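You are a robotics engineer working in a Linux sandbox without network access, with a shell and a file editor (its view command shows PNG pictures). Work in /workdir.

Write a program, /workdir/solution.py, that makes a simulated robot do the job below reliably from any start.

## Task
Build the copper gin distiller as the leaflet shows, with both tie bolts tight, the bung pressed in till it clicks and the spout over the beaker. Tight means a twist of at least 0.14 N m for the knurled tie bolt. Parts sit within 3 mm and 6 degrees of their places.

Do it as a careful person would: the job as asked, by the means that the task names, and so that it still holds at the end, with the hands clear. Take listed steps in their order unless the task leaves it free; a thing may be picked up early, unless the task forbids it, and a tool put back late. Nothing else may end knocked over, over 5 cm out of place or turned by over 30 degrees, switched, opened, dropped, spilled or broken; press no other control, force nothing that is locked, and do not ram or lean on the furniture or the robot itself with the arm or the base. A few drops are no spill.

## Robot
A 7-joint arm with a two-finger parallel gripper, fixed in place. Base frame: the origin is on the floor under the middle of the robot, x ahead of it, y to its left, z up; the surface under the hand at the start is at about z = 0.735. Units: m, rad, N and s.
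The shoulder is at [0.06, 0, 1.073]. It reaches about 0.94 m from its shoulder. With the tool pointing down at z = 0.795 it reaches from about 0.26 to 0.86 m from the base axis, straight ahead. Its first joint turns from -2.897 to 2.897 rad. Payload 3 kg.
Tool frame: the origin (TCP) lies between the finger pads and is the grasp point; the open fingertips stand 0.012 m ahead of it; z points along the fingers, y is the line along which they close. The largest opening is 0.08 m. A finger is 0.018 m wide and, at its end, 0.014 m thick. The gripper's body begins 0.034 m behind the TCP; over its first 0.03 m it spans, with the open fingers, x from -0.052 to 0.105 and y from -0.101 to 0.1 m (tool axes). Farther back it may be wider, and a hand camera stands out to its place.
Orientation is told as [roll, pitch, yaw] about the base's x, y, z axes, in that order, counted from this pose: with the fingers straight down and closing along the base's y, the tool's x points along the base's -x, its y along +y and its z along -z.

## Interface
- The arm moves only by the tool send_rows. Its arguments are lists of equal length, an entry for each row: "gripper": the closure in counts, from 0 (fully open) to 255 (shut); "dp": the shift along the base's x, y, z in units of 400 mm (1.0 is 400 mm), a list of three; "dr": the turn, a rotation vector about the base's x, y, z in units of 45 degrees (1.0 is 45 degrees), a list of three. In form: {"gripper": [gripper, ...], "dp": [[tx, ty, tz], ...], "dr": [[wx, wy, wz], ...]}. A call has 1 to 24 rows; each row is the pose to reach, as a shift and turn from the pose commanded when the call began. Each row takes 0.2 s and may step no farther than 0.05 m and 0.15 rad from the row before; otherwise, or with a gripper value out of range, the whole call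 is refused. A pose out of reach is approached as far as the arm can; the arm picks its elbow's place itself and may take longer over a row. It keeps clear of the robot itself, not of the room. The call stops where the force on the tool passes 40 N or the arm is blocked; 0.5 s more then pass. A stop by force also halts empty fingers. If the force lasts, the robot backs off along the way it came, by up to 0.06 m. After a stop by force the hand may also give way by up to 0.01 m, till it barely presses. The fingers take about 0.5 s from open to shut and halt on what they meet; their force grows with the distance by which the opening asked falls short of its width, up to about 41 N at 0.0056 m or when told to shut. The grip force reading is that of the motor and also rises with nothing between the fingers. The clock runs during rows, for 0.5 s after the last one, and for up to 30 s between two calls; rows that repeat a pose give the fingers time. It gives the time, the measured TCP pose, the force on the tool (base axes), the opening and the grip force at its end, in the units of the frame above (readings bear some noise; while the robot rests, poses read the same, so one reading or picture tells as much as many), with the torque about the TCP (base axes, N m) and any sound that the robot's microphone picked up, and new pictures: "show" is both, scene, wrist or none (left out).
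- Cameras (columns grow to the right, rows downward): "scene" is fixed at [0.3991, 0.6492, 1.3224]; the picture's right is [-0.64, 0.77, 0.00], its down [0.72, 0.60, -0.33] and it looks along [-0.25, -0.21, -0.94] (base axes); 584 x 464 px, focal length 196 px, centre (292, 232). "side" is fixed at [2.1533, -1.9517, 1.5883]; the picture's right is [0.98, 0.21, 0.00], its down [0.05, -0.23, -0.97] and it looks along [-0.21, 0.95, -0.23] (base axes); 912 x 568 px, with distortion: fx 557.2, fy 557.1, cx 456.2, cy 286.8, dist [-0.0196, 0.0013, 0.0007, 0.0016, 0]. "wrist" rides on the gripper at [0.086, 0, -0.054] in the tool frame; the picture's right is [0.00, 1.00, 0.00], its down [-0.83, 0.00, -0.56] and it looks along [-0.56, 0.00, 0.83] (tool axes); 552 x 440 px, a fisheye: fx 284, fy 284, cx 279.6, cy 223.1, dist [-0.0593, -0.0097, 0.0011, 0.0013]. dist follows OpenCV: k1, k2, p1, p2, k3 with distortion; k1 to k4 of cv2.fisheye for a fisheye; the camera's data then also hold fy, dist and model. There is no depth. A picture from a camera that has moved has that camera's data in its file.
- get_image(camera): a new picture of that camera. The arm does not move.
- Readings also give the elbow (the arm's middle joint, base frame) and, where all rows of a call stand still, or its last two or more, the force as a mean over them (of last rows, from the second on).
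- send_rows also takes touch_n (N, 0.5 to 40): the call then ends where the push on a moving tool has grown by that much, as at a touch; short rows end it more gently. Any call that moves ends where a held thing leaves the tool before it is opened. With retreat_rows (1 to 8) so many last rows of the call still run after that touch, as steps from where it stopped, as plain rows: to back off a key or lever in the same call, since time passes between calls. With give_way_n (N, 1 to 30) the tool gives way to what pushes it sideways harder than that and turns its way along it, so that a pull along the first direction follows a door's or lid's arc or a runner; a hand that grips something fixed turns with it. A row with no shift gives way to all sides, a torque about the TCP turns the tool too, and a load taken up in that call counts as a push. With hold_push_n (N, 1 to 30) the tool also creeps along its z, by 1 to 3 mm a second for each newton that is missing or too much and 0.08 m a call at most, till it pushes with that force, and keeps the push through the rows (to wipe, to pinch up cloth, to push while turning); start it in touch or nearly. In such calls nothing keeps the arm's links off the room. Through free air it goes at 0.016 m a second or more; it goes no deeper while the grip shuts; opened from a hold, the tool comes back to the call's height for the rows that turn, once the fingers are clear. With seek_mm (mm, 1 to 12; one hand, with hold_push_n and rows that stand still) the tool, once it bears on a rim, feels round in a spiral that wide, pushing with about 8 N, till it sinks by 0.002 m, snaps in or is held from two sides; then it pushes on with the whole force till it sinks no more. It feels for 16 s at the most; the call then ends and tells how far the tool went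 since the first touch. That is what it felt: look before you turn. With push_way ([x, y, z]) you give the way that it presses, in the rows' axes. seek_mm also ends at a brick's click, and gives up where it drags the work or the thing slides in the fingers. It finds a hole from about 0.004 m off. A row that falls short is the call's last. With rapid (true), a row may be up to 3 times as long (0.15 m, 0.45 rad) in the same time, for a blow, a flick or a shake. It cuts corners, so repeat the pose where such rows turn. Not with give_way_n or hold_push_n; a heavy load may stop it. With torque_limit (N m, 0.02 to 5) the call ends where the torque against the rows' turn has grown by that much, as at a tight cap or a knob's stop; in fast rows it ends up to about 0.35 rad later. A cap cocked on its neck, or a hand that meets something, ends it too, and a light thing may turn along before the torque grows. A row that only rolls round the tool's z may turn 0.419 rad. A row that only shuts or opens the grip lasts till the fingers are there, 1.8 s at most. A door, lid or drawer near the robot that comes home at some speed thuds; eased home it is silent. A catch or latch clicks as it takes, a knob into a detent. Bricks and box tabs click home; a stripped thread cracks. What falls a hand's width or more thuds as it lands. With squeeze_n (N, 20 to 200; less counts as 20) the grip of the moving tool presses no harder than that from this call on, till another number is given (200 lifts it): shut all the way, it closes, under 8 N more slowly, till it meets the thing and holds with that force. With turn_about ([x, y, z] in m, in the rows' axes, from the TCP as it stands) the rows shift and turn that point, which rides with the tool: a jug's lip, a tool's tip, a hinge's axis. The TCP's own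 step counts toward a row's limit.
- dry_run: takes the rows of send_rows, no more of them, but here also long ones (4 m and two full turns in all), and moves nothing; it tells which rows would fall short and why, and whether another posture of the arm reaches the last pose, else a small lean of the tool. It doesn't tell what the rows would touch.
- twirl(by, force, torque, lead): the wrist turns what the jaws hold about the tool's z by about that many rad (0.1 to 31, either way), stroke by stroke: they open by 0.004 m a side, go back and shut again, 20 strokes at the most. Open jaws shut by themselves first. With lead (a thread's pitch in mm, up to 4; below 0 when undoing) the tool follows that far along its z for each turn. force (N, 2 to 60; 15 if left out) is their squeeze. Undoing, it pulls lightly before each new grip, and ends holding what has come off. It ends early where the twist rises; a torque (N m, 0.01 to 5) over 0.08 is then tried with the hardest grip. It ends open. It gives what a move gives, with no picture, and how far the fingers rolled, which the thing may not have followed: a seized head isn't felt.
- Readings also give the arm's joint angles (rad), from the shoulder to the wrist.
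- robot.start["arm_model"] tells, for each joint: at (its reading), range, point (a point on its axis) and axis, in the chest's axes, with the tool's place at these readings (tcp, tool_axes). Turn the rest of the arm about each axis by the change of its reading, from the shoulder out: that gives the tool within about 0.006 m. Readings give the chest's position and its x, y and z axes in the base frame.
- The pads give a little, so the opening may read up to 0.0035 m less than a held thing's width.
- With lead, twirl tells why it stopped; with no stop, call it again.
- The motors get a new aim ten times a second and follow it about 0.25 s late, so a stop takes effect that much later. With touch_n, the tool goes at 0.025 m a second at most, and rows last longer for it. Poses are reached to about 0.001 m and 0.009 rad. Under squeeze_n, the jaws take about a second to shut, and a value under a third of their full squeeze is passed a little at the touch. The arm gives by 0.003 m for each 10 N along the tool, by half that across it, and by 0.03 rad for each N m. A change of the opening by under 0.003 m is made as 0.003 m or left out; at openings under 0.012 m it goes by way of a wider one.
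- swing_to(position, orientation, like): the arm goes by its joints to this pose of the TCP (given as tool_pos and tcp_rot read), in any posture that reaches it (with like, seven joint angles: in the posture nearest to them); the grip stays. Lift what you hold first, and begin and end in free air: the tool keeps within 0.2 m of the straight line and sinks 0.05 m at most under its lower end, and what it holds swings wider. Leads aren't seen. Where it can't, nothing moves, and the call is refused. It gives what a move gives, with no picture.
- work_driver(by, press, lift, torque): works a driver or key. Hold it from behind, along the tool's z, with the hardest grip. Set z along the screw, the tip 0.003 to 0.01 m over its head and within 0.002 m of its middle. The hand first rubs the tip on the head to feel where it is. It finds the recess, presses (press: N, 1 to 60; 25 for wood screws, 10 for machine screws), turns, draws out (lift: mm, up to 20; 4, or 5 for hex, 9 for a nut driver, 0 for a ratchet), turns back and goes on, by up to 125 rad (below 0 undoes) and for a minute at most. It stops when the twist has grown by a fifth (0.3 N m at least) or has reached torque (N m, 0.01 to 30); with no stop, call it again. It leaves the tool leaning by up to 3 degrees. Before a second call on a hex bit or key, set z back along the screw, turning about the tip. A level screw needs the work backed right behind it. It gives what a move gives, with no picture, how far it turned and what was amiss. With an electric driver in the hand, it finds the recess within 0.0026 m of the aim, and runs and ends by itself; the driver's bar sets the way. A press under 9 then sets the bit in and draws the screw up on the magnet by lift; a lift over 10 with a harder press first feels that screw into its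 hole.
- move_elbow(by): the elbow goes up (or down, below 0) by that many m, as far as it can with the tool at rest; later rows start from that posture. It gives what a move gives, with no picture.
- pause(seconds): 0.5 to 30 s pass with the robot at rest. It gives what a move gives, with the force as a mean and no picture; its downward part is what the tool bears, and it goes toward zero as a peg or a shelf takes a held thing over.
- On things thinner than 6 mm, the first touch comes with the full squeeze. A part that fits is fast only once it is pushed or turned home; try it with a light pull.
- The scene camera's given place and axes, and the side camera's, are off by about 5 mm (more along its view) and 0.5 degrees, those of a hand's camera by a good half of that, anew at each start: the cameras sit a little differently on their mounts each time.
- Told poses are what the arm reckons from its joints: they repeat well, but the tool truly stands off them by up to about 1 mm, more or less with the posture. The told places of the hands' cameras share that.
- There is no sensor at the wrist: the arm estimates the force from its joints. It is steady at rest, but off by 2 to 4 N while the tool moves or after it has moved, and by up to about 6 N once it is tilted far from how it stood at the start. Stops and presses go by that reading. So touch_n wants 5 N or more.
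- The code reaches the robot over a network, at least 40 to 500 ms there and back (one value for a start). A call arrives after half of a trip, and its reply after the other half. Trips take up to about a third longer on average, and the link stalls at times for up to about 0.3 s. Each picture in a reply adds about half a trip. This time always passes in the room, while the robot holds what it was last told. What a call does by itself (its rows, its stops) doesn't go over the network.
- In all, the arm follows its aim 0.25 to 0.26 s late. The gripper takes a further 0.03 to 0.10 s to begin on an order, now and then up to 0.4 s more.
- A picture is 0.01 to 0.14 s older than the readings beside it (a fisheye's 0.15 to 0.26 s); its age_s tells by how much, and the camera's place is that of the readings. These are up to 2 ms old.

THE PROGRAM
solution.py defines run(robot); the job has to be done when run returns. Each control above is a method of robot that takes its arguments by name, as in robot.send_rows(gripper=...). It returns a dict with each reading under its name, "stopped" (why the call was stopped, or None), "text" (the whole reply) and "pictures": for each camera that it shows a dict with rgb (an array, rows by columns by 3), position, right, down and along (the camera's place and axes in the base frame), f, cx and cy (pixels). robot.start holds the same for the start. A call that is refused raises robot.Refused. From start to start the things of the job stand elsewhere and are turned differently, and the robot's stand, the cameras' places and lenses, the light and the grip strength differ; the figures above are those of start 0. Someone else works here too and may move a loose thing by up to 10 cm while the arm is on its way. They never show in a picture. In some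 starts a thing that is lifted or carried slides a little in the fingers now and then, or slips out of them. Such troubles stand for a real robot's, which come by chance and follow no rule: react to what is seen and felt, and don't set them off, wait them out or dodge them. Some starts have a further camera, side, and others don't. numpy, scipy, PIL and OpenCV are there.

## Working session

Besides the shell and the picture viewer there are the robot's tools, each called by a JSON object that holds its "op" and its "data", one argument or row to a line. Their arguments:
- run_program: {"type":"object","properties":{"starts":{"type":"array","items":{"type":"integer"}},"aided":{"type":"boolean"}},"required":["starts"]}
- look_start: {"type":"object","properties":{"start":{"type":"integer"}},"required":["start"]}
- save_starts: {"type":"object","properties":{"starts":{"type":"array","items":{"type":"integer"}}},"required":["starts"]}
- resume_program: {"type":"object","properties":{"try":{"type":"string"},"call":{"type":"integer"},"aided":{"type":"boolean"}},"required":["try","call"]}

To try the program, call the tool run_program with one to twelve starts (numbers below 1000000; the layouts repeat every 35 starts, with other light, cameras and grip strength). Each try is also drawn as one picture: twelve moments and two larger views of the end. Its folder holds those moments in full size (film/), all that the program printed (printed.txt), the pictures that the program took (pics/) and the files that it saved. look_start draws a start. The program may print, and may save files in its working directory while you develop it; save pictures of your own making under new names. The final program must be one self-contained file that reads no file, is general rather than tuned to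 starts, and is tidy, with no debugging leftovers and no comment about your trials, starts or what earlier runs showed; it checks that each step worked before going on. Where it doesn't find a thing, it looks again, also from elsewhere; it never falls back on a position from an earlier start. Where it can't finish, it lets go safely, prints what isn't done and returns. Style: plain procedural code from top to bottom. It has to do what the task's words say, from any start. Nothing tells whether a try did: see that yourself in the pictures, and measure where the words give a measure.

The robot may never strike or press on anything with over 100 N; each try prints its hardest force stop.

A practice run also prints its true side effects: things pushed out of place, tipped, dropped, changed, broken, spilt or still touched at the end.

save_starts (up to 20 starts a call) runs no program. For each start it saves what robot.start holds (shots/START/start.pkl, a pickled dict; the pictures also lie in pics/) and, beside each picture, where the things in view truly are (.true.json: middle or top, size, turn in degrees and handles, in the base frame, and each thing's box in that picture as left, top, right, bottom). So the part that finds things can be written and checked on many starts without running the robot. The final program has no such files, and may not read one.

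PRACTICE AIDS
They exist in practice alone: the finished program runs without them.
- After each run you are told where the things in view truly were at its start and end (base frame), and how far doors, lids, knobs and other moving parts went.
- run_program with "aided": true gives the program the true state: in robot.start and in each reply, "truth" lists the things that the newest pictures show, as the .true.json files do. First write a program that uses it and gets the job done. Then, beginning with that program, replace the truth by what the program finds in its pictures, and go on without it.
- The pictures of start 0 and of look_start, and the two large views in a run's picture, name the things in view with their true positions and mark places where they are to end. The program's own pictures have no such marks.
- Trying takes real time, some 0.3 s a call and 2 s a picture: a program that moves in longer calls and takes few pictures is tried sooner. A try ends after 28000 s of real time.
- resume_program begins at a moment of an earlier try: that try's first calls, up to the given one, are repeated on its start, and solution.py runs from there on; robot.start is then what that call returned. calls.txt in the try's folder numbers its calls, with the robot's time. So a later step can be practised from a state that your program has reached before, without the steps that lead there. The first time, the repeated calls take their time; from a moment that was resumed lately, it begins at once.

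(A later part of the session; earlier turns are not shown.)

View /workdir/dev/m1.png

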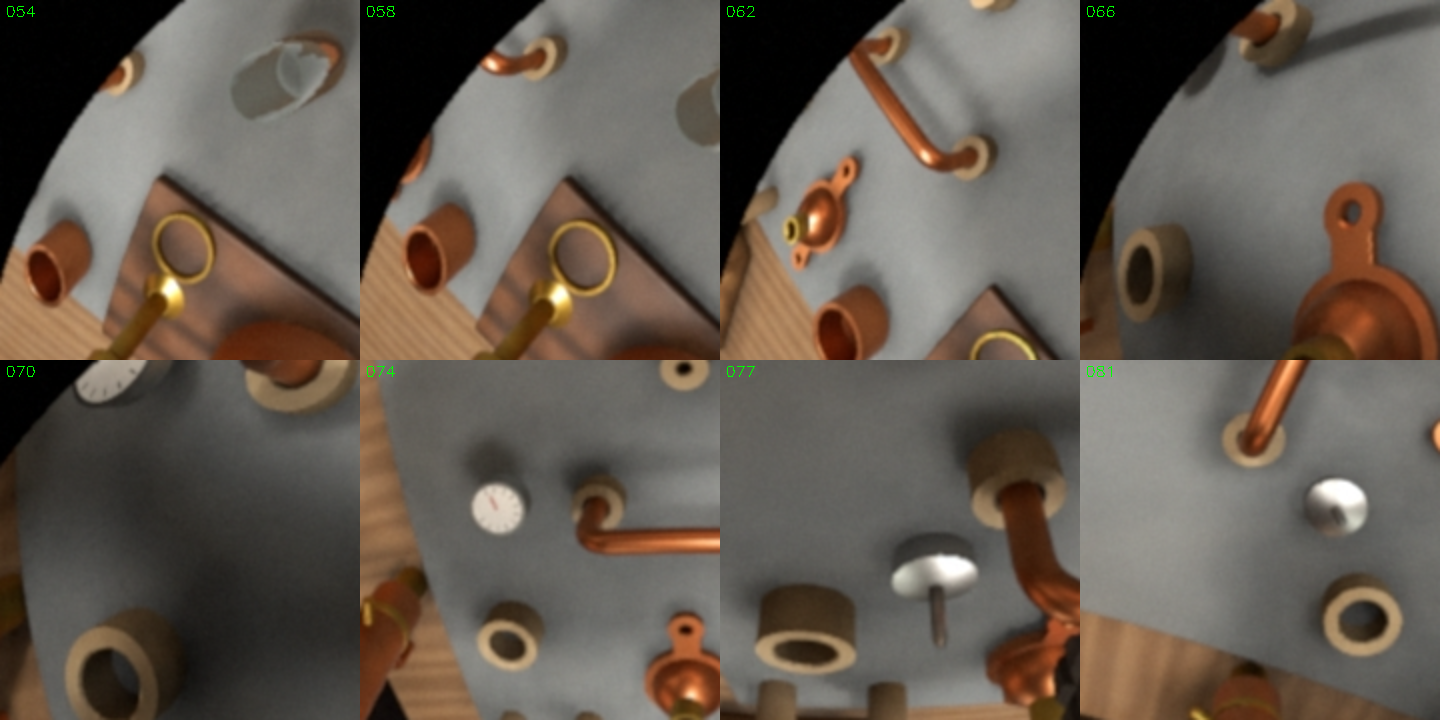

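```bash
cd /workdir; ls; ls dev; wc -l dev/*.py
```

```text
dev
pics
runs
shots
solution.py
start0
cam.py
devtools.py
ex1.py
ex2.py
ex3.py
fix4.pkl
head.py
l0.png
l1.png
l2.png
lay.py
lf.py
lib0.py
lib1.py
m1.png
m2.png
m3.png
m_base.py
m_parts.py
meas.py
mont.py
tmp.py
v1_shapes.py
v2_kit.py
v3_vision.py
   35 dev/cam.py
   16 dev/devtools.py
   14 dev/ex1.py
   29 dev/ex2.py
   33 dev/ex3.py
    4 dev/head.py
   28 dev/lay.py
   19 dev/lf.py
   34 dev/lib0.py
   37 dev/lib1.py
    6 dev/m_base.py
   29 dev/m_parts.py
   50 dev/meas.py
   14 dev/mont.py
   77 dev/tmp.py
  112 dev/v1_shapes.py
   32 dev/v2_kit.py
  133 dev/v3_vision.py
  702 total
```

```bash
cd /workdir/dev; cat head.py v1_shapes.py v2_kit.py v3_vision.py
```

```text
import cv2
import numpy as np
from scipy.spatial.transform import Rotation

# ---------------------------------------------------------------- geometry

UP = np.array([0.0, 0.0, 1.0])
DOWNWARD = np.diag([-1.0, 1.0, -1.0])


def unit(v):
    v = np.asarray(v, float)
    return v / (np.linalg.norm(v, axis=-1, keepdims=True) + 1e-12)


def turn(rotvec):
    return Rotation.from_rotvec(rotvec).as_matrix()


def turn_z(angle):
    return turn([0.0, 0.0, angle])


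def turn_between(a, b):
    axis = np.cross(unit(a), unit(b))
    if np.linalg.norm(axis) < 1e-9 and np.dot(a, b) < 0:
        return turn(np.pi * unit(np.cross(a, [1.0, 0.3, 0.2])))
    return turn(unit(axis) * np.arctan2(np.linalg.norm(axis), unit(a) @ unit(b)))


def angle_between(a, b):
    return float(np.arccos(np.clip(unit(a) @ unit(b), -1, 1)))


def wrap(angle):
    return (angle + np.pi) % (2 * np.pi) - np.pi


def pose(position=(0, 0, 0), rotation=None):
    T = np.eye(4)
    T[:3, 3] = position
    if rotation is not None:
        T[:3, :3] = rotation
    return T


def inverse(T):
    return pose(-T[:3, :3].T @ T[:3, 3], T[:3, :3].T)


def carry(T, points):
    return np.asarray(points, float) @ T[:3, :3].T + T[:3, 3]


def nudged(T, step):
    """The pose shifted by step[:3] and turned about its own origin by step[3:]."""
    return pose(T[:3, 3] + step[:3], turn(step[3:]) @ T[:3, :3])


def heading(T):
    return float(np.arctan2(T[1, 0], T[0, 0]))


# ---------------------------------------------------------------- shapes of the kit

COPPER, BRASS, RED, WHITE, STEEL, WOOD, ANY = range(7)


def make_shape(bodies, rods=(), slabs=()):
    """A shape from sizes in mm: turned bodies (x, y, outline of (radius, height, colour)),
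    rods (from, to, radius, colour) and slabs (low corner, high corner)."""
    rims, flanks, skin, solids, lines = [], [], [], [], []
    for b, (x, y, outline) in enumerate(bodies):
        rz = np.array([p[:2] for p in outline], float)
        low = rz[:, 1].min()
        grid = np.zeros((int((rz[:, 1].max() - low) * 4) + 3, int(rz[:, 0].max() * 4) + 3), np.uint8)
        cv2.fillPoly(grid, [np.round((rz - [0, low]) * 4).astype(np.int32) + [0, 1]], 1)
        solids.append((x, y, low, cv2.erode(grid, np.ones((5, 5), np.uint8)) > 0))
        for i, (r, z, colour) in enumerate(outline):
            before, after = unit(rz[i] - rz[i - 1]), unit(rz[(i + 1) % len(rz)] - rz[i])
            bend = np.arctan2(before[0] * after[1] - before[1] * after[0], before @ after)
            if r > 0 and (abs(bend) > 0.55 or colour != outline[i - 1][2]):
                for a in np.linspace(0, 2 * np.pi, max(20, int(2.2 * r)), endpoint=False):
                    rims.append((x + r * np.cos(a), y + r * np.sin(a), z, -np.sin(a), np.cos(a), 0,
                                 1.0 if bend > 0 else 0.5, 100 * b + i))
            dr, dz = rz[(i + 1) % len(rz)] - rz[i]
            count = max(1, round(np.hypot(dr, dz) / 3))
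            for s in (np.arange(count) + 0.5) / count:
                if dz > 0:
                    flanks.append((x, y, r + s * dr, z + s * dz, dr / dz, 100 * b + i + s))
                for a in np.linspace(0, 2 * np.pi, int(1.5 * (r + s * dr)), endpoint=False) + 7 * s:
                    skin.append((x + (r + s * dr) * np.cos(a), y + (r + s * dr) * np.sin(a), z + s * dz,
                                 after[1] * np.cos(a), after[1] * np.sin(a), -after[0], colour))
    for a, b, radius, colour in rods:
        a, b = np.array(a, float), np.array(b, float)
        count = max(1, round(np.linalg.norm(b - a) / (3 if radius else 5)))
        for s in (np.arange(count) + 0.5) / count:
            lines.append((*(a + s * (b - a)), *unit(b - a), radius))
            if radius:
                skin.append((*(a + s * (b - a)), 0, 0, 0, colour))
    return dict(rims=np.array(rims).reshape(-1, 8), flanks=np.array(flanks).reshape(-1, 6),
                lines=np.array(lines).reshape(-1, 7), skin=np.array(skin), solids=solids,
                slabs=np.array(slabs, float).reshape(-1, 2, 3))


def tube(x, y, outer, bore, low, high, colour=BRASS):
    return x, y, [(bore, low, colour), (outer, low, colour), (outer, high, colour), (bore, high, colour)]


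def turned(colour, *points):
    return 0, 0, [(*p, colour)[:3] for p in points]


def bent(points, radius, colour):
    return [(a, b, radius, colour) for a, b in zip(points, points[1:])]


SPAN = 125.0
EAR = 46.0
WELL, PORT, RING = (-39.9, -26.9), (-39.9, 26.9), (SPAN, -52.0)

BODIES = dict(
    base=[turned(COPPER, (0, 12), (61, 12), (65.3, 20), (65.3, 67), (58.2, 78), (0, 78)),
          tube(0, 0, 28.8, 24.3, 78, 88), tube(0, EAR, 8, 3.8, 78, 90), tube(0, -EAR, 8, 3.8, 78, 90),
          tube(*WELL, 7, 4, 78, 102.3), tube(*PORT, 11.4, 7, 78, 92), tube(*RING, 25, 22.3, 12, 17),
          (SPAN, 0, [(0, 12, BRASS), (19.8, 12, BRASS), (19.8, 14, BRASS), (8.5, 20, BRASS), (8.5, 80, BRASS), (17, 85, BRASS), (17, 110, BRASS), (12.7, 110, BRASS), (12.7, 89, BRASS), (0, 89, BRASS)])],
    plate=[turned(COPPER, (0, 0), (22.5, 0), (22.5, 4), (29, 4), (29, 9), (22.5, 9), (22.5, 13), (5, 13), (5, 23.5), (0, 23.5))],
    cap=[turned(BRASS, (6, 0), (11, 0), (11, 13), (9, 15.5), (0, 15.5), (0, 11), (6, 11))],
    glass=[turned(WHITE, (23.5, 0), (27.5, 0), (27.5, 2, ANY), (27.5, 26), (27.5, 28), (23.5, 28, ANY))],
    chamber=[turned(COPPER, (0, 0), (22.5, 0), (22.5, 4), (29, 4), (29, 40), (24, 40), (24, 8), (0, 8))],
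    basket=[turned(STEEL, (0, 0), (22, 0), (22, 26), (20, 26, ANY), (20, 20, ANY), (0, 20, ANY))],
    head=[turned(COPPER, (0, 0), (22.5, 0), (22.5, 4), (29, 4), (29, 10), (23, 10), (22, 17), (18, 25), (10, 31, BRASS), (10, 44, BRASS), (6.5, 44, BRASS), (6.5, 31), (0, 31)),
          tube(0, EAR, 10.5, 4, 4, 10, COPPER), tube(0, -EAR, 10.5, 4, 4, 10, COPPER)],
    condenser=[turned(COPPER, (0, 0, BRASS), (12, 0, BRASS), (12, 24), (19, 30), (19, 54, BRASS), (19, 59), (19, 135, BRASS), (19, 140), (19, 150), (10, 161, BRASS), (10, 174, BRASS), (6.5, 174, BRASS), (6.5, 160), (0, 160))],
    thermometer=[turned(STEEL, (0, 0), (3, 0), (3, 25), (15, 25), (15, 36, WHITE), (0, 36))],
    beaker=[turned(ANY, (0, 0), (21, 0), (21, 55), (19.5, 55), (19.5, 3), (0, 3))],
    bung=[turned(RED, (0, 0), (5, 0), (6.4, 3), (6.4, 12), (11.4, 12), (11.4, 24), (10, 26), (0, 26))],
    bolt=[turned(STEEL, (0, 0), (2.5, 0), (2.5, 152, BRASS), (11, 152, BRASS), (11, 168, BRASS), (0, 168))],
    pipe=[])
RODS = dict(
    base=bent([(-75, -80, 12), (175, -80, 12), (175, 80, 12), (-75, 80, 12), (-75, -80, 12)], 0, ANY),
    condenser=bent([(0, -19, 38), (0, -45, 28), (0, -50, 12)], 3.5, COPPER)
    + [((0, 19, z), (0, 35, z), 3.5, BRASS) for z in (68, 128)],
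    pipe=bent([(-63, 0, 0), (-63, 0, 34), (-61, 0, 43), (-54, 0, 50), (-45, 0, 52), (45, 0, 52), (54, 0, 50), (61, 0, 43), (63, 0, 34), (63, 0, 0)], 5.75, COPPER))
SHAPES = {kind: make_shape(bodies, RODS.get(kind, ())) for kind, bodies in BODIES.items()}
SHAPES['beaker']['solids'] = []
SHAPES['glass']['solids'] = []


# ---------------------------------------------------------------- pictures

MOUNT = pose([0.0863, 0.0002, -0.0545], np.array([[0, 1, 0], [-0.827, 0, -0.5622], [-0.5622, 0, 0.827]]).T)
STATE = dict(lens_fix=np.eye(4))


def make_view(picture, gap):
    axes = Rotation.from_matrix(np.array([picture['right'], picture['down'], picture['along']]).T).as_matrix()
    view = {key: picture[key] for key in ('f', 'fy', 'cx', 'cy', 'dist')}
    view.update(told=pose(picture['position'], axes), gap=gap, rgb=np.asarray(picture['rgb']))
    return view


def camera(view):
    return view['told'] @ STATE['lens_fix']


def tool_of(view):
    return view['told'] @ inverse(MOUNT)


def to_pixels(view, c):
    """Pixels of points that are given in the camera's own axes."""
    radial = np.hypot(c[..., 0], c[..., 1]) + 1e-12
    angle = np.arctan2(radial, c[..., 2])
    k, a2 = view['dist'], angle * angle
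    scale = angle * (1 + a2 * (k[0] + a2 * (k[1] + a2 * (k[2] + a2 * k[3])))) / radial
    return np.stack([view['cx'] + view['f'] * scale * c[..., 0], view['cy'] + view['fy'] * scale * c[..., 1]], -1)


def project(view, points):
    return to_pixels(view, carry(inverse(camera(view)), points))


def sample(image, uv):
    flat = uv.reshape(-1, 2).astype(np.float32)
    count = len(flat)
    flat = np.resize(flat, (-(-max(count, 1) // 1024) * 1024, 2)) if count else np.zeros((1024, 2), np.float32)
    out = cv2.remap(image, flat.reshape(-1, 1024, 2), None, cv2.INTER_LINEAR)
    return out.reshape(-1, *image.shape[2:])[:count].reshape(uv.shape[:-1] + image.shape[2:])


def in_sight(view, points):
    """Which points lie in the picture and are hidden by neither the hand nor the fingers."""
    c = carry(inverse(camera(view)), points)
    uv = to_pixels(view, c)
    rows, cols = view['rgb'].shape[:2]
    good = (uv > 6).all(-1) & (uv < [cols - 7, rows - 7]).all(-1) & (c[..., 2] > 0.54 * np.linalg.norm(c, axis=-1))
    eye_pose = MOUNT @ STATE['lens_fix']
    eye, ray = eye_pose[:3, 3], c @ eye_pose[:3, :3].T
    good &= ray[..., 2] > -0.36 * ray[..., 0]
    half = view['gap'] / 2
    for side in (-1, 1):
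        for y0, y1, z0, z1 in ((-0.0005, 0.0155, -0.009, 0.0115), (0.009, 0.023, -0.02, -0.008), (0.01, 0.028, -0.04, -0.02)):
            y0, y1 = sorted([side * (half + y0), side * (half + y1)])
            t0 = (np.array([-0.0105, y0, z0]) - eye) / (ray + 1e-12)
            t1 = (np.array([0.0105, y1, z1]) - eye) / (ray + 1e-12)
            enter, leave = np.minimum(t0, t1).max(-1), np.maximum(t0, t1).min(-1)
            good &= ~((enter < leave) & (enter < 1) & (enter > 0))
    return good


def hidden(shape, points, eye):
    """Which points (mm, in the shape's axes) the shape itself hides from the eye."""
    steps = np.cumsum(1.0 + 0.14 * np.arange(40))
    way = points[:, None] + unit(eye - points)[:, None] * steps[:, None]
    out = np.zeros(len(points), bool)
    for x, y, low, grid in shape['solids']:
        r = (np.hypot(way[..., 0] - x, way[..., 1] - y) * 4).astype(int)
        z = ((way[..., 2] - low) * 4 + 1).astype(int)
        out |= grid[np.clip(z, 0, len(grid) - 1), np.minimum(r, grid.shape[1] - 1)].any(1)
    return out


def outline(shape, T, view, others=()):
    """The edges that the shape at pose T shows in a view: points, directions and weights."""
    eye = carry(inverse(T), camera(view)[:3, 3]) * 1000
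    parts = [shape['rims']]
    x, y, r, z, slope, tag = shape['flanks'].T
    cosine = (r + slope * (eye[2] - z)) / (np.hypot(eye[0] - x, eye[1] - y) + 1e-9)
    line = shape['lines']
    across = unit(np.cross(line[:, 3:6], eye - line[:, :3])) * line[:, 6:]
    for side in (-1, 1):
        a = np.arctan2(eye[1] - y, eye[0] - x) + side * np.arccos(np.clip(cosine, -1, 1))
        along = unit(np.stack([slope * np.cos(a), slope * np.sin(a), np.ones_like(a)], -1))
        weight = np.sqrt(np.clip(1 - cosine ** 2, 0, 1))
        parts.append(np.c_[x + r * np.cos(a), y + r * np.sin(a), z, along, weight, tag][np.abs(cosine) < 0.95])
        parts.append(np.c_[line[:, :3] + side * across, line[:, 3:6], np.where(line[:, 6] > 0, 1, 0.5), -np.ones(len(line))])
    edge = np.vstack(parts)
    edge = edge[~hidden(shape, edge[:, :3], eye)]
    points, along = carry(T, edge[:, :3] / 1000), edge[:, 3:6] @ T[:3, :3].T
    keep = in_sight(view, points)
    for other, place in others:
        keep &= ~hidden(other, carry(inverse(place), points) * 1000, carry(inverse(place), camera(view)[:3, 3]) * 1000)
    points, along, edge = points[keep], along[keep], edge[keep]
    uv = project(view, points)
    tangent = project(view, points + 0.0005 * along) - uv
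    length = np.linalg.norm(tangent, axis=1)
    full = 0.0005 * view['f'] / np.linalg.norm(points - camera(view)[:3, 3], axis=1)
    return dict(points=points, uv=uv, normal=unit(tangent[:, ::-1] * [1, -1]), tag=edge[:, 7],
                weight=edge[:, 6] * np.minimum(1, length / full))


def pixel_rates(view, points, centre):
    """How the pixels of points move as they shift (3) and turn about the centre (3)."""
    uv = project(view, points)
    shift = np.stack([(project(view, points + 1e-5 * axis) - uv) / 1e-5 for axis in np.eye(3)], -1)
    return np.concatenate([shift, np.cross((points - centre)[:, None], shift)], -1)


def smooth_colours(view):
    if 'smooth' not in view:
        view['smooth'] = cv2.GaussianBlur(view['rgb'].astype(np.float32), (0, 0), 0.6)
    return view['smooth']


def find_edges(view, edge, reach):
    """For each outline point, the offset (pixels) of the nearest clear edge along its normal, and its strength."""
    steps = np.arange(-reach - 1.5, reach + 1.51, 0.5)
    uv = edge['uv'][:, None] + edge['normal'][:, None] * steps[:, None]
    aside = edge['normal'][:, None, ::-1] * [1, -1]
    colours = sum(sample(smooth_colours(view), uv + k * aside) for k in (-1.2, 0, 1.2)) / 3
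    rise = np.linalg.norm(colours[:, 4:] - colours[:, :-4], axis=-1)
    contrast = rise / (colours[:, 2:-2].mean(-1) + 25)
    steps = steps[2:-2]
    peak = (rise[:, 1:-1] >= rise[:, :-2]) & (rise[:, 1:-1] > rise[:, 2:])
    merit = peak * np.sqrt(contrast[:, 1:-1]) * np.exp(-0.5 * (steps[1:-1] / (0.7 * reach)) ** 2)
    k, n = merit.argmax(1) + 1, np.arange(len(uv))
    a, b, c = rise[n, k - 1], rise[n, k], rise[n, k + 1]
    offset = steps[k] + 0.25 * np.clip((a - c) / np.minimum(a - 2 * b + c, -1e-6), -1, 1)
    return offset, (merit.max(1, initial=0) > 0) * np.clip((contrast[n, k] - 0.04) / 0.2, 0, 1)
```

```bash
cd /workdir/dev; cat cam.py lay.py lib0.py lib1.py devtools.py meas.py m_base.py m_parts.py mont.py ex3.py
```

```text
import numpy as np, pickle, json, cv2
def axes(p): return np.array([p['right'],p['down'],p['along']],float)
def project(p,X):
    X=np.asarray(X,float); c=(X-np.array(p['position']))@axes(p).T
    if p.get('model')=='fisheye':
        r=np.hypot(c[...,0],c[...,1])+1e-12; th=np.arctan2(r,c[...,2]); k=p['dist']; t2=th*th
        d=th*(1+t2*(k[0]+t2*(k[1]+t2*(k[2]+t2*k[3]))))/r
        return np.stack([p['cx']+p['f']*d*c[...,0],p['cy']+p['fy']*d*c[...,1]],-1)
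    return np.stack([p['cx']+p['f']*c[...,0]/c[...,2],p['cy']+p.get('fy',p['f'])*c[...,1]/c[...,2]],-1)
def ray(p,uv):
    uv=np.asarray(uv,float)
    x=(uv[...,0]-p['cx'])/p['f']; y=(uv[...,1]-p['cy'])/p.get('fy',p['f'])
    if p.get('model')=='fisheye':
        d=np.hypot(x,y)+1e-12; k=p['dist']; th=d.copy()
        for _ in range(20):
            t2=th*th; th=d/(1+t2*(k[0]+t2*(k[1]+t2*(k[2]+t2*k[3]))))
        c=np.stack([np.sin(th)*x/d,np.sin(th)*y/d,np.cos(th)],-1)
    else:
        c=np.stack([x,y,np.ones_like(x)],-1); c/=np.linalg.norm(c,axis=-1,keepdims=True)
    return c@axes(p)
def onz(p,uv,z):
    d=ray(p,uv); o=np.array(p['position']); return o+d*((z-o[2])/d[...,2])[...,None]
def tri(obs):
    A=np.zeros((3,3)); b=np.zeros(3)
    for p,uv in obs:
        d=ray(p,uv); M=np.eye(3)-np.outer(d,d); A+=M; b+=M@np.array(p['position'])
    return np.linalg.solve(A,b)
def start(i): return pickle.load(open(f'/workdir/shots/{i}/start.pkl','rb'))
def load(f):
    p=json.load(open(f[:-4]+'.json')); p['rgb']=cv2.imread(f)[...,::-1].copy(); return p
def ortho(p,x0,x1,y0,y1,z,res=0.001):
    xs=np.arange(x1,x0,-res); ys=np.arange(y1,y0,-res)
    X=np.stack(list(np.meshgrid(xs,ys,indexing='ij'))+[np.full((len(xs),len(ys)),z)],-1)
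    uv=project(p,X).astype(np.float32)
    return cv2.remap(p['rgb'],uv[...,0],uv[...,1],cv2.INTER_CUBIC)
import json,glob,numpy as np
def truth(i):
    seen={}
    for f in sorted(glob.glob(f'/workdir/shots/{i}/pics/*.true.json')):
        for t in json.load(open(f))['things']:
            seen[(t['name'],tuple(t.get('centre',[])))]=t
    return [seen[k] for k in sorted(seen)]
def frame(T):
    p=[t for t in T if 'swan' in t['name']][0]
    a=np.radians(p['yaw']); R=np.array([[np.cos(a),-np.sin(a)],[np.sin(a),np.cos(a)]])
    return np.array(p['centre'][:2]),R,p['yaw']
if __name__=='__main__':
    import collections,cv2
    A=collections.defaultdict(list)
    for i in range(35):
        T=truth(i); o,R,y=frame(T)
        rr=[np.hypot(*t['centre'][:2]) for t in T]
        print(i,len(T),o,y,'robot in mat',(R.T@(-o)).round(3),'rmin/max',round(min(rr),3),round(max(rr),3),[ (t['name'][:10],t['tilt']) for t in T if t['tilt']>0])
        for t in T: A[t['name']].append((i,*(R.T@(np.array(t['centre'][:2])-o)),t['centre'][2],t['tilt'],(t['yaw']-y+180)%360-180))
    im=np.full((900,1900,3),255,np.uint8)
    cols=[(255,0,0),(0,128,0),(0,0,255),(200,200,0),(200,0,200),(0,160,200),(0,0,0),(128,128,128),(0,80,128),(128,0,80)]
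    for k,(n,v) in enumerate(A.items()):
        cv2.putText(im,n,(10,20+20*k),0,0.6,cols[k],2)
        for e in v:
            c=(int(1400+e[1]*1600),int(550-e[2]*1600)); cv2.circle(im,c,5,cols[k],-1 if e[4]==0 else 1); cv2.putText(im,str(e[0]),(c[0]+5,c[1]),0,0.35,cols[k],1)
    cv2.imwrite('m1.png',im)
    for n in ('condenser','dial thermometer','distiller head','swan neck pipe'):
        print(n,[(e[0],round(e[3],3),e[4],int(e[5])) for e in A[n]])
import numpy as np, cv2, pickle, time
from scipy.spatial.transform import Rotation as Rot
R0=np.diag([-1.,1,-1])
S={}
def rpy2R(a): return Rot.from_euler('xyz',a).as_matrix()@R0
def R2rpy(R): return Rot.from_matrix(R@R0).as_euler('xyz')
def note(r):
    S['r']=r; S['p']=np.array(r['tool_pos']); S['R']=rpy2R(r['tcp_rot']); return r
def init(robot):
    S['robot']=robot; note(robot.start); S['cp']=S['p'].copy(); S['cR']=S['R'].copy(); S['g']=0
def goto(p=None,R=None,g=None,step=0.045,show=None,hold=0,**kw):
    robot=S['robot']
    p=S['cp'] if p is None else np.array(p,float); R=S['cR'] if R is None else R
    g=S['g'] if g is None else g
    while True:
        if np.linalg.norm(S['cp']-S['p'])>0.004: S['cp']=S['p'].copy(); S['cR']=S['R'].copy()
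        dp=p-S['cp']; dr=Rot.from_matrix(R@S['cR'].T).as_rotvec()
        n=max(1,int(np.ceil(max(np.linalg.norm(dp)/step,np.linalg.norm(dr)/0.14))))
        m=min(n,24-hold); fr=[(i+1)/n for i in range(m)]
        if m==n: fr+=[1.0]*hold
        a=dict(kw)
        if show and m==n: a['show']=show
        r=note(robot.send_rows(gripper=[int(g)]*len(fr),dp=[(dp*f/0.4).tolist() for f in fr],dr=[(dr*f/(np.pi/4)).tolist() for f in fr],**a))
        S['g']=g
        if r['stopped']:
            S['cp']=S['p'].copy(); S['cR']=S['R'].copy(); return r
        S['cp']=S['cp']+dp*fr[-1]; S['cR']=Rot.from_rotvec(dr*fr[-1]).as_matrix()@S['cR']
        if m==n: return r
CAMP=np.array([0.086,0,-0.054])
def camto(c,R,**kw): return goto(np.array(c)-R@CAMP,R,**kw)

CAMD=np.array([-0.564,0,0.826])
def aim(t,d,yaw,pitch,roll=0,**kw):
    R=rpy2R([roll,pitch,yaw]); return camto(np.array(t)-d*(R@CAMD),R,**kw)
ARM={}
def rot(v): return Rot.from_rotvec(v).as_matrix()
def arm_init(st):
    m=st['arm_model']; c=np.array(st['chest position'])
    ax=np.array(m['axis']); ax/=np.linalg.norm(ax,axis=1,keepdims=True)
    ARM.update(at=np.array(m['at']),lim=np.array(m['range']),pt=np.array(m['point'])+c,ax=ax,p=np.array(m['tcp'])+c,R=Rot.from_matrix(np.array(m['tool_axes']).T).as_matrix())
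def fk(q):
    R=np.eye(3); t=np.zeros(3); P=[]; A=[]
    Q=rot(ARM['ax']*(q-ARM['at'])[:,None])
    for i in range(7):
        P.append(R@ARM['pt'][i]+t); A.append(R@ARM['ax'][i])
        R=R@Q[i]; t=P[-1]-R@ARM['pt'][i]
    return R@ARM['p']+t,R@ARM['R'],np.array(P),np.array(A)
def ik(p,R,q=None):
    az=np.arctan2(p[1],p[0]-0.06); yaw=R2rpy(R)[2]
    rest=np.array([az,0.2,0,2.1,0,0.9,(az-yaw+0.785+np.pi)%(2*np.pi)-np.pi-0.785])
    q=rest.copy() if q is None else np.array(q)
    lo,hi=ARM['lim'][:,0]+0.05,ARM['lim'][:,1]-0.05
    W=np.array([1,1,0.25,1,0.6,1,1.])
    for it in range(60):
        fp,fR,P,A=fk(q)
        e=np.r_[p-fp,0.3*Rot.from_matrix(R@fR.T).as_rotvec()]
        if np.linalg.norm(e)<3e-4: return q
        J=np.vstack([np.cross(A,fp-P).T,0.3*A.T]); w=W.copy()
        for _ in range(2):
            Jw=J*w; dq=w*(Jw.T@np.linalg.solve(Jw@Jw.T+2e-4*np.eye(6),e))
            w[((q>=hi)&(dq>0))|((q<=lo)&(dq<0))]=0
        q=np.clip(q+dq/max(1,np.abs(dq).max()/0.4),lo,hi)
    return None
def swing(p,R):
    q=ik(np.array(p,float),R)
    if q is None: print('no ik',p); return None
    try: r=note(S['robot'].swing_to(position=[float(v) for v in p],orientation=R2rpy(R).tolist(),like=q.tolist()))
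    except S['robot'].Refused as e: print('refused',e); return None
    S['cp']=np.array(p,float); S['cR']=R
    print('swing',r['t'],np.round(p,4),r['tool_pos'],q.round(2),np.round(r['joint angles'],2))
    return r
import json,glob,pickle
def loadview(f,gap=0.08):
    p=json.load(open(f[:-4]+'.json')); p['rgb']=cv2.imread(f)[...,::-1].copy(); v=make_view(p,gap); v['name']=f.split('/')[-1][:3]; return v
def draw(view,items,S=3,pad=25,box=None,size=None):
    E=[outline(SHAPES[k] if isinstance(k,str) else k,T,view) for k,T in items]
    uv=np.vstack([e['uv'] for e in E]) if E else np.zeros((0,2))
    if box is None:
        if len(uv)==0: return np.zeros((50,50,3),np.uint8)
        box=np.r_[np.maximum(uv.min(0)-pad,0),uv.max(0)+pad].astype(int)
    im=view['rgb'][box[1]:box[3],box[0]:box[2],::-1]
    if size: S=size/max(im.shape[:2])
    im=cv2.resize(im,None,fx=S,fy=S,interpolation=cv2.INTER_CUBIC).copy()
    for e in E:
        for p in e['uv']:
            q=(p-box[:2]+0.5)*S-0.5; cv2.circle(im,(int(q[0]*16),int(q[1]*16)),18,(0,255,0),-1,cv2.LINE_AA,4)
    return im
exec(''.join(open(f).read() for f in ('head.py','v1_shapes.py','v2_kit.py','v3_vision.py','devtools.py')))
from mont import mont
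import copy
def rebuild(kind,bodies):
    s=make_shape(bodies,RODS.get(kind,()))
    if kind in('beaker','glass'): s['solids']=[]
    return s
def measure(kind,insts,calib=False,iters=14,prior=1.5,free_xy=False,lock=(),reach0=6):
    """insts: list of [T, views, dof sigma(6)]"""
    bodies=[[b[0],b[1],[list(p) for p in b[2]]] for b in BODIES[kind]]
    idx={}
    for b,B in enumerate(bodies):
        for i in range(len(B[2])): idx[b,i]=len(idx)*2
    nv=2*len(idx); nb=2*len(bodies); n=nv+nb+6*len(insts)+6; x0=np.zeros(n)
    for it in range(iters):
        shape=rebuild(kind,bodies); reach=max(2,reach0-it*0.7); A=[];y=[];W=[];cnt=np.zeros(nv//2)
        for k,I in enumerate(insts):
            T=I[0]
            for v in I[1]:
                e=outline(shape,T,v)
                if len(e['uv'])<5: continue
                off,st=find_edges(v,e,reach); J=np.einsum('ni,nij->nj',e['normal'],pixel_rates(v,e['points'],T[:3,3]))
                a=np.zeros((len(J),n)); a[:,nv+nb+6*k:nv+nb+6*k+6]=J
                C=camera(v); Jc=-np.einsum('ni,nij->nj',e['normal'],pixel_rates(v,e['points'],C[:3,3]))
                a[:,-6:]=np.c_[Jc[:,:3]@C[:3,:3],Jc[:,3:]@C[:3,:3]]
                loc=carry(inverse(T),e['points'])*1000; Jl=J[:,:3]@T[:3,:3]/1000
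                for m,t in enumerate(e['tag']):
                    if t<0: continue
                    b=int(t//100); i=int(t%100); s=t%1; B=bodies[b]; rad=unit([loc[m,0]-B[0],loc[m,1]-B[1],0])
                    a[m,nv+2*b:nv+2*b+2]=Jl[m,:2]
                    for ii,w in ((i,1-s),((i+1)%len(B[2]),s)):
                        a[m,idx[b,ii]]+=w*(Jl[m]@rad); a[m,idx[b,ii]+1]+=w*Jl[m,2]
                    if s==0: cnt[idx[b,i]//2]+=st[m]
                A.append(a);y.append(off);W.append(st*e['weight']/(1+(off/(0.3*reach))**2)**2)
        A=np.vstack(A);y=np.concatenate(y);W=np.concatenate(W)
        sig=np.r_[np.full(nv,prior if it>2 else 1e-3),np.full(nb,3 if free_xy and it>1 else 1e-3),np.concatenate([I[2] for I in insts]),np.array([3e-3]*3+[6e-3]*3)*(1 if calib else 1e-4)]
        sig[nv:nv+2]=1e-4
        for l in lock: sig[idx[l[0],l[1]]+l[2]]=1e-4
        H=(A.T*W)@A/1.5**2+np.diag(1/sig**2); d=np.linalg.solve(H,(A.T*W)@y/1.5**2-x0/sig**2); x0+=d
        for (b,i),j in idx.items(): bodies[b][2][i][0]=max(0,bodies[b][2][i][0]+d[j]) if bodies[b][2][i][0] else 0; bodies[b][2][i][1]+=d[j+1]
        for b in range(len(bodies)): bodies[b][0]+=d[nv+2*b]; bodies[b][1]+=d[nv+2*b+1]
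        for k,I in enumerate(insts): I[0]=nudged(I[0],d[nv+nb+6*k:nv+nb+6*k+6])
        STATE['lens_fix']=STATE['lens_fix']@pose(d[-6:-3],turn(d[-3:]))
    sd=np.sqrt(np.diag(np.linalg.inv(H)))
    print(kind,'rms',np.sqrt((W*y*y).sum()/W.sum()).round(3))
    for b,B in enumerate(bodies):
        print('  ',round(B[0],2),round(B[1],2),[(round(float(p[0]),1),round(float(p[1]),1),int(cnt[idx[b,i]//2])) for i,p in enumerate(B[2]) if p[0]])
    for I in insts: print('   pose',I[0][:3,3].round(4),I[0][:3,2].round(3),round(np.degrees(heading(I[0])),2))
    if calib: print('   fix',(STATE['lens_fix'][:3,3]*1000).round(2),np.degrees(Rotation.from_matrix(STATE['lens_fix'][:3,:3]).as_rotvec()).round(2),(sd[-6:-3]*1000).round(2))
    return rebuild(kind,bodies)
exec(open('meas.py').read())
V=[loadview(f'../runs/005_start4/pics/{n}_wrist.png') for n in('003','007','011','015','019','022','026')]+[loadview(f'../runs/004_start4/pics/{n}_wrist.png') for n in('020','022','023','028')]
I=[[pose([0.4745,0.1895,0.744],turn_z(-np.pi/2)),V,[.01,.01,.003,1e-6,1e-6,.05]]]
s=measure('base',I,calib=True,free_xy=True,iters=18,prior=3,lock=[(1,2,1)])
pickle.dump(STATE['lens_fix'],open('fix4.pkl','wb'))
mont([draw(v,[(s,I[0][0])],size=640,pad=10) for v in V[:6]],3,'m1.png')
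exec(open('meas.py').read())
V5={v['name']:v for v in [loadview(f) for f in sorted(glob.glob('../runs/005_start4/pics/*_wrist.png'))]}
V4={v['name']:v for v in [loadview(f) for f in sorted(glob.glob('../runs/004_start4/pics/*_wrist.png'))[14:]]}
STATE['lens_fix']=pickle.load(open('fix4.pkl','rb'))
V=[V5[n] for n in('003','007','011','015','019','022','026')]+[V4[n] for n in('020','022','023','028')]
I=[[pose([0.473,0.19,0.744],turn_z(-np.pi/2)),V,[.01,.01,.003,1e-6,1e-6,.05]]]
measure('base',I,calib=True,free_xy=True,iters=10,prior=1,lock=[(1,2,1)],reach0=3)
ALL=list(V5.values())+list(V4.values())
ims=[]
def part(kind,places,skip=(),dmax=0.33):
    I=[]
    for x,y,z,yaw in places:
        T=pose([x,y,z],turn_z(np.radians(yaw)))
        vs=sorted([v for v in ALL if v['name'] not in skip and in_sight(v,T[None,:3,3]+[0,0,.01])[0] and np.linalg.norm(camera(v)[:3,3]-T[:3,3])<dmax],key=lambda v:np.linalg.norm(camera(v)[:3,3]-T[:3,3]))[:7]
        I.append([T,vs,[.003,.003,1e-5,1e-6,1e-6,.03 if kind in('head','condenser','pipe') else 1e-6]])
    s=measure(kind,I,prior=2,reach0=5,free_xy=kind=='head')
    for v in I[0][1][:2]: ims.append(draw(v,[(s,I[0][0])],size=320,pad=8))
part('plate',[(0.418,0.335,0.751,0),(0.254,0.33,0.744,0)])
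part('cap',[(0.328,0.415,0.744,0),(0.344,0.377,0.744,0),(0.449,0.415,0.744,0)])
part('glass',[(0.418,0.495,0.744,0),(0.328,0.495,0.744,0)])
part('chamber',[(0.508,-0.045,0.744,0)])
part('head',[(0.478,-0.135,0.744,-90)])
part('basket',[(0.242,-0.022,0.744,0)],dmax=0.4)
part('beaker',[(0.281,0.068,0.744,0)],dmax=0.4)
part('pipe',[(0.348,-0.115,0.744,-90)]) if 0 else None
part('thermometer',[(0.397,-0.197,0.744,0)],skip=[n for n in list(V4)+list(V5) if int(n)<80])
part('bolt',[(0.528,-0.21,0.744,0),(0.528,-0.27,0.744,0)])
a=np.radians(69); part('condenser',[(0.409-0.0078*np.sin(a),-0.32+0.0078*np.cos(a),0.735,69)],dmax=0.45)
mont(ims,6,'m1.png')
import sys, cv2, numpy as np
def mont(files, cols, out, scale=1.0, labels=None):
    ims=[cv2.imread(f) if isinstance(f,str) else f for f in files]
    ims=[cv2.resize(i,None,fx=scale,fy=scale,interpolation=cv2.INTER_CUBIC if scale>1 else cv2.INTER_AREA) for i in ims]
    h=max(i.shape[0] for i in ims); w=max(i.shape[1] for i in ims)
    rows=(len(ims)+cols-1)//cols
    M=np.zeros((rows*h,cols*w,3),np.uint8)
    for k,i in enumerate(ims):
        i=i.copy()
        cv2.putText(i,str(labels[k] if labels else k),(5,16),cv2.FONT_HERSHEY_SIMPLEX,0.5,(0,255,0),1)
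        M[(k//cols)*h:(k//cols)*h+i.shape[0],(k%cols)*w:(k%cols)*w+i.shape[1]]=i
    cv2.imwrite(out,M)
if __name__=='__main__':
    mont(sys.argv[4:],int(sys.argv[2]),sys.argv[1],float(sys.argv[3]),[f.split('/')[-1] for f in sys.argv[4:]])
def run(robot):
    init(robot); arm_init(robot.start)
    sc=robot.start['pictures']['scene']; c=sc['position']; al=sc['along']; dn=sc['down']; rt=sc['right']
    def facing(t,spin=0):
        z=dn*np.cos(t)-al*np.sin(t); x=al*np.cos(t)+dn*np.sin(t)
        x=x-z*(x@z); x/=np.linalg.norm(x); z/=np.linalg.norm(z)
        return np.array([x,np.cross(z,x),z]).T@rot([0,0,spin])
    def snap(tag,cam='scene'):
        r=goto(hold=2,show=cam); print(tag,r['t'],r['tool_pos'],r['tcp_rot'],r['finger_gap'],r['finger_force'])
    for spin in (np.pi/2,np.pi,-np.pi/2,0):
        if swing(c+0.33*al+0.11*dn,facing(0,spin)): snap('hand %.1f'%spin)
    def tell(name,p,yaw,spins=(0,),lift=0.1,d=0.12,off=0,tilts=(0,0.45)):
        R=rpy2R([0,0,yaw]); p=np.array(p)
        swing([p[0],p[1],1.05],R)
        goto(p+[0,0,0.05],R,show='wrist',hold=2); r=goto(p,R,touch_n=10); print(name,r['stopped'],r['tool_pos'])
        p=S['p'].copy()
        r=goto(g=255,hold=4,squeeze_n=30,show='wrist'); print(r['text'])
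        goto([p[0],p[1],1.0+lift],R)
        for sp in spins:
            for t in tilts:
                if swing(c+d*al-off*dn,facing(t,sp)): snap(name,'both' if t==0 else 'scene')
        swing([p[0],p[1],1.0+lift],R); goto(p+[0,0,0.02],R); r=goto(p,R,touch_n=8); print('put',r['stopped'],r['tool_pos'])
        goto(g=0,hold=3); goto([p[0],p[1],1.05],R)
    tell('plate',[0.397,0.043,0.7575],0,(np.pi,))
    tell('cap',[0.428,0.415,0.759],0,(np.pi,),d=0.1)
    tell('glass',[0.428,0.495,0.768],0,(np.pi,))
    tell('bung',[0.388,0.316,0.772],0,(np.pi,),d=0.1)
    tell('chamber',[0.608,-0.045,0.78],np.pi/2,(np.pi,))
    tell('head',[0.578,-0.135,0.788],-np.pi/2,(np.pi,))
    tell('beaker',[0.42,0.12,0.79],0,(np.pi,),tilts=(0,))
    tell('pipe',[0.448,-0.115,0.797],np.pi/2,(np.pi/2,),d=0.16,tilts=(0,))
    tell('cond',[0.547,-0.344,0.885],np.radians(43),(np.pi/2,),lift=0.15,d=0.2,off=0.06,tilts=(0,0.4))
    tell('bolt',[0.628,-0.21,0.906],np.pi/2,(np.pi,),lift=0.15,d=0.2,off=0.06,tilts=(0,))
```

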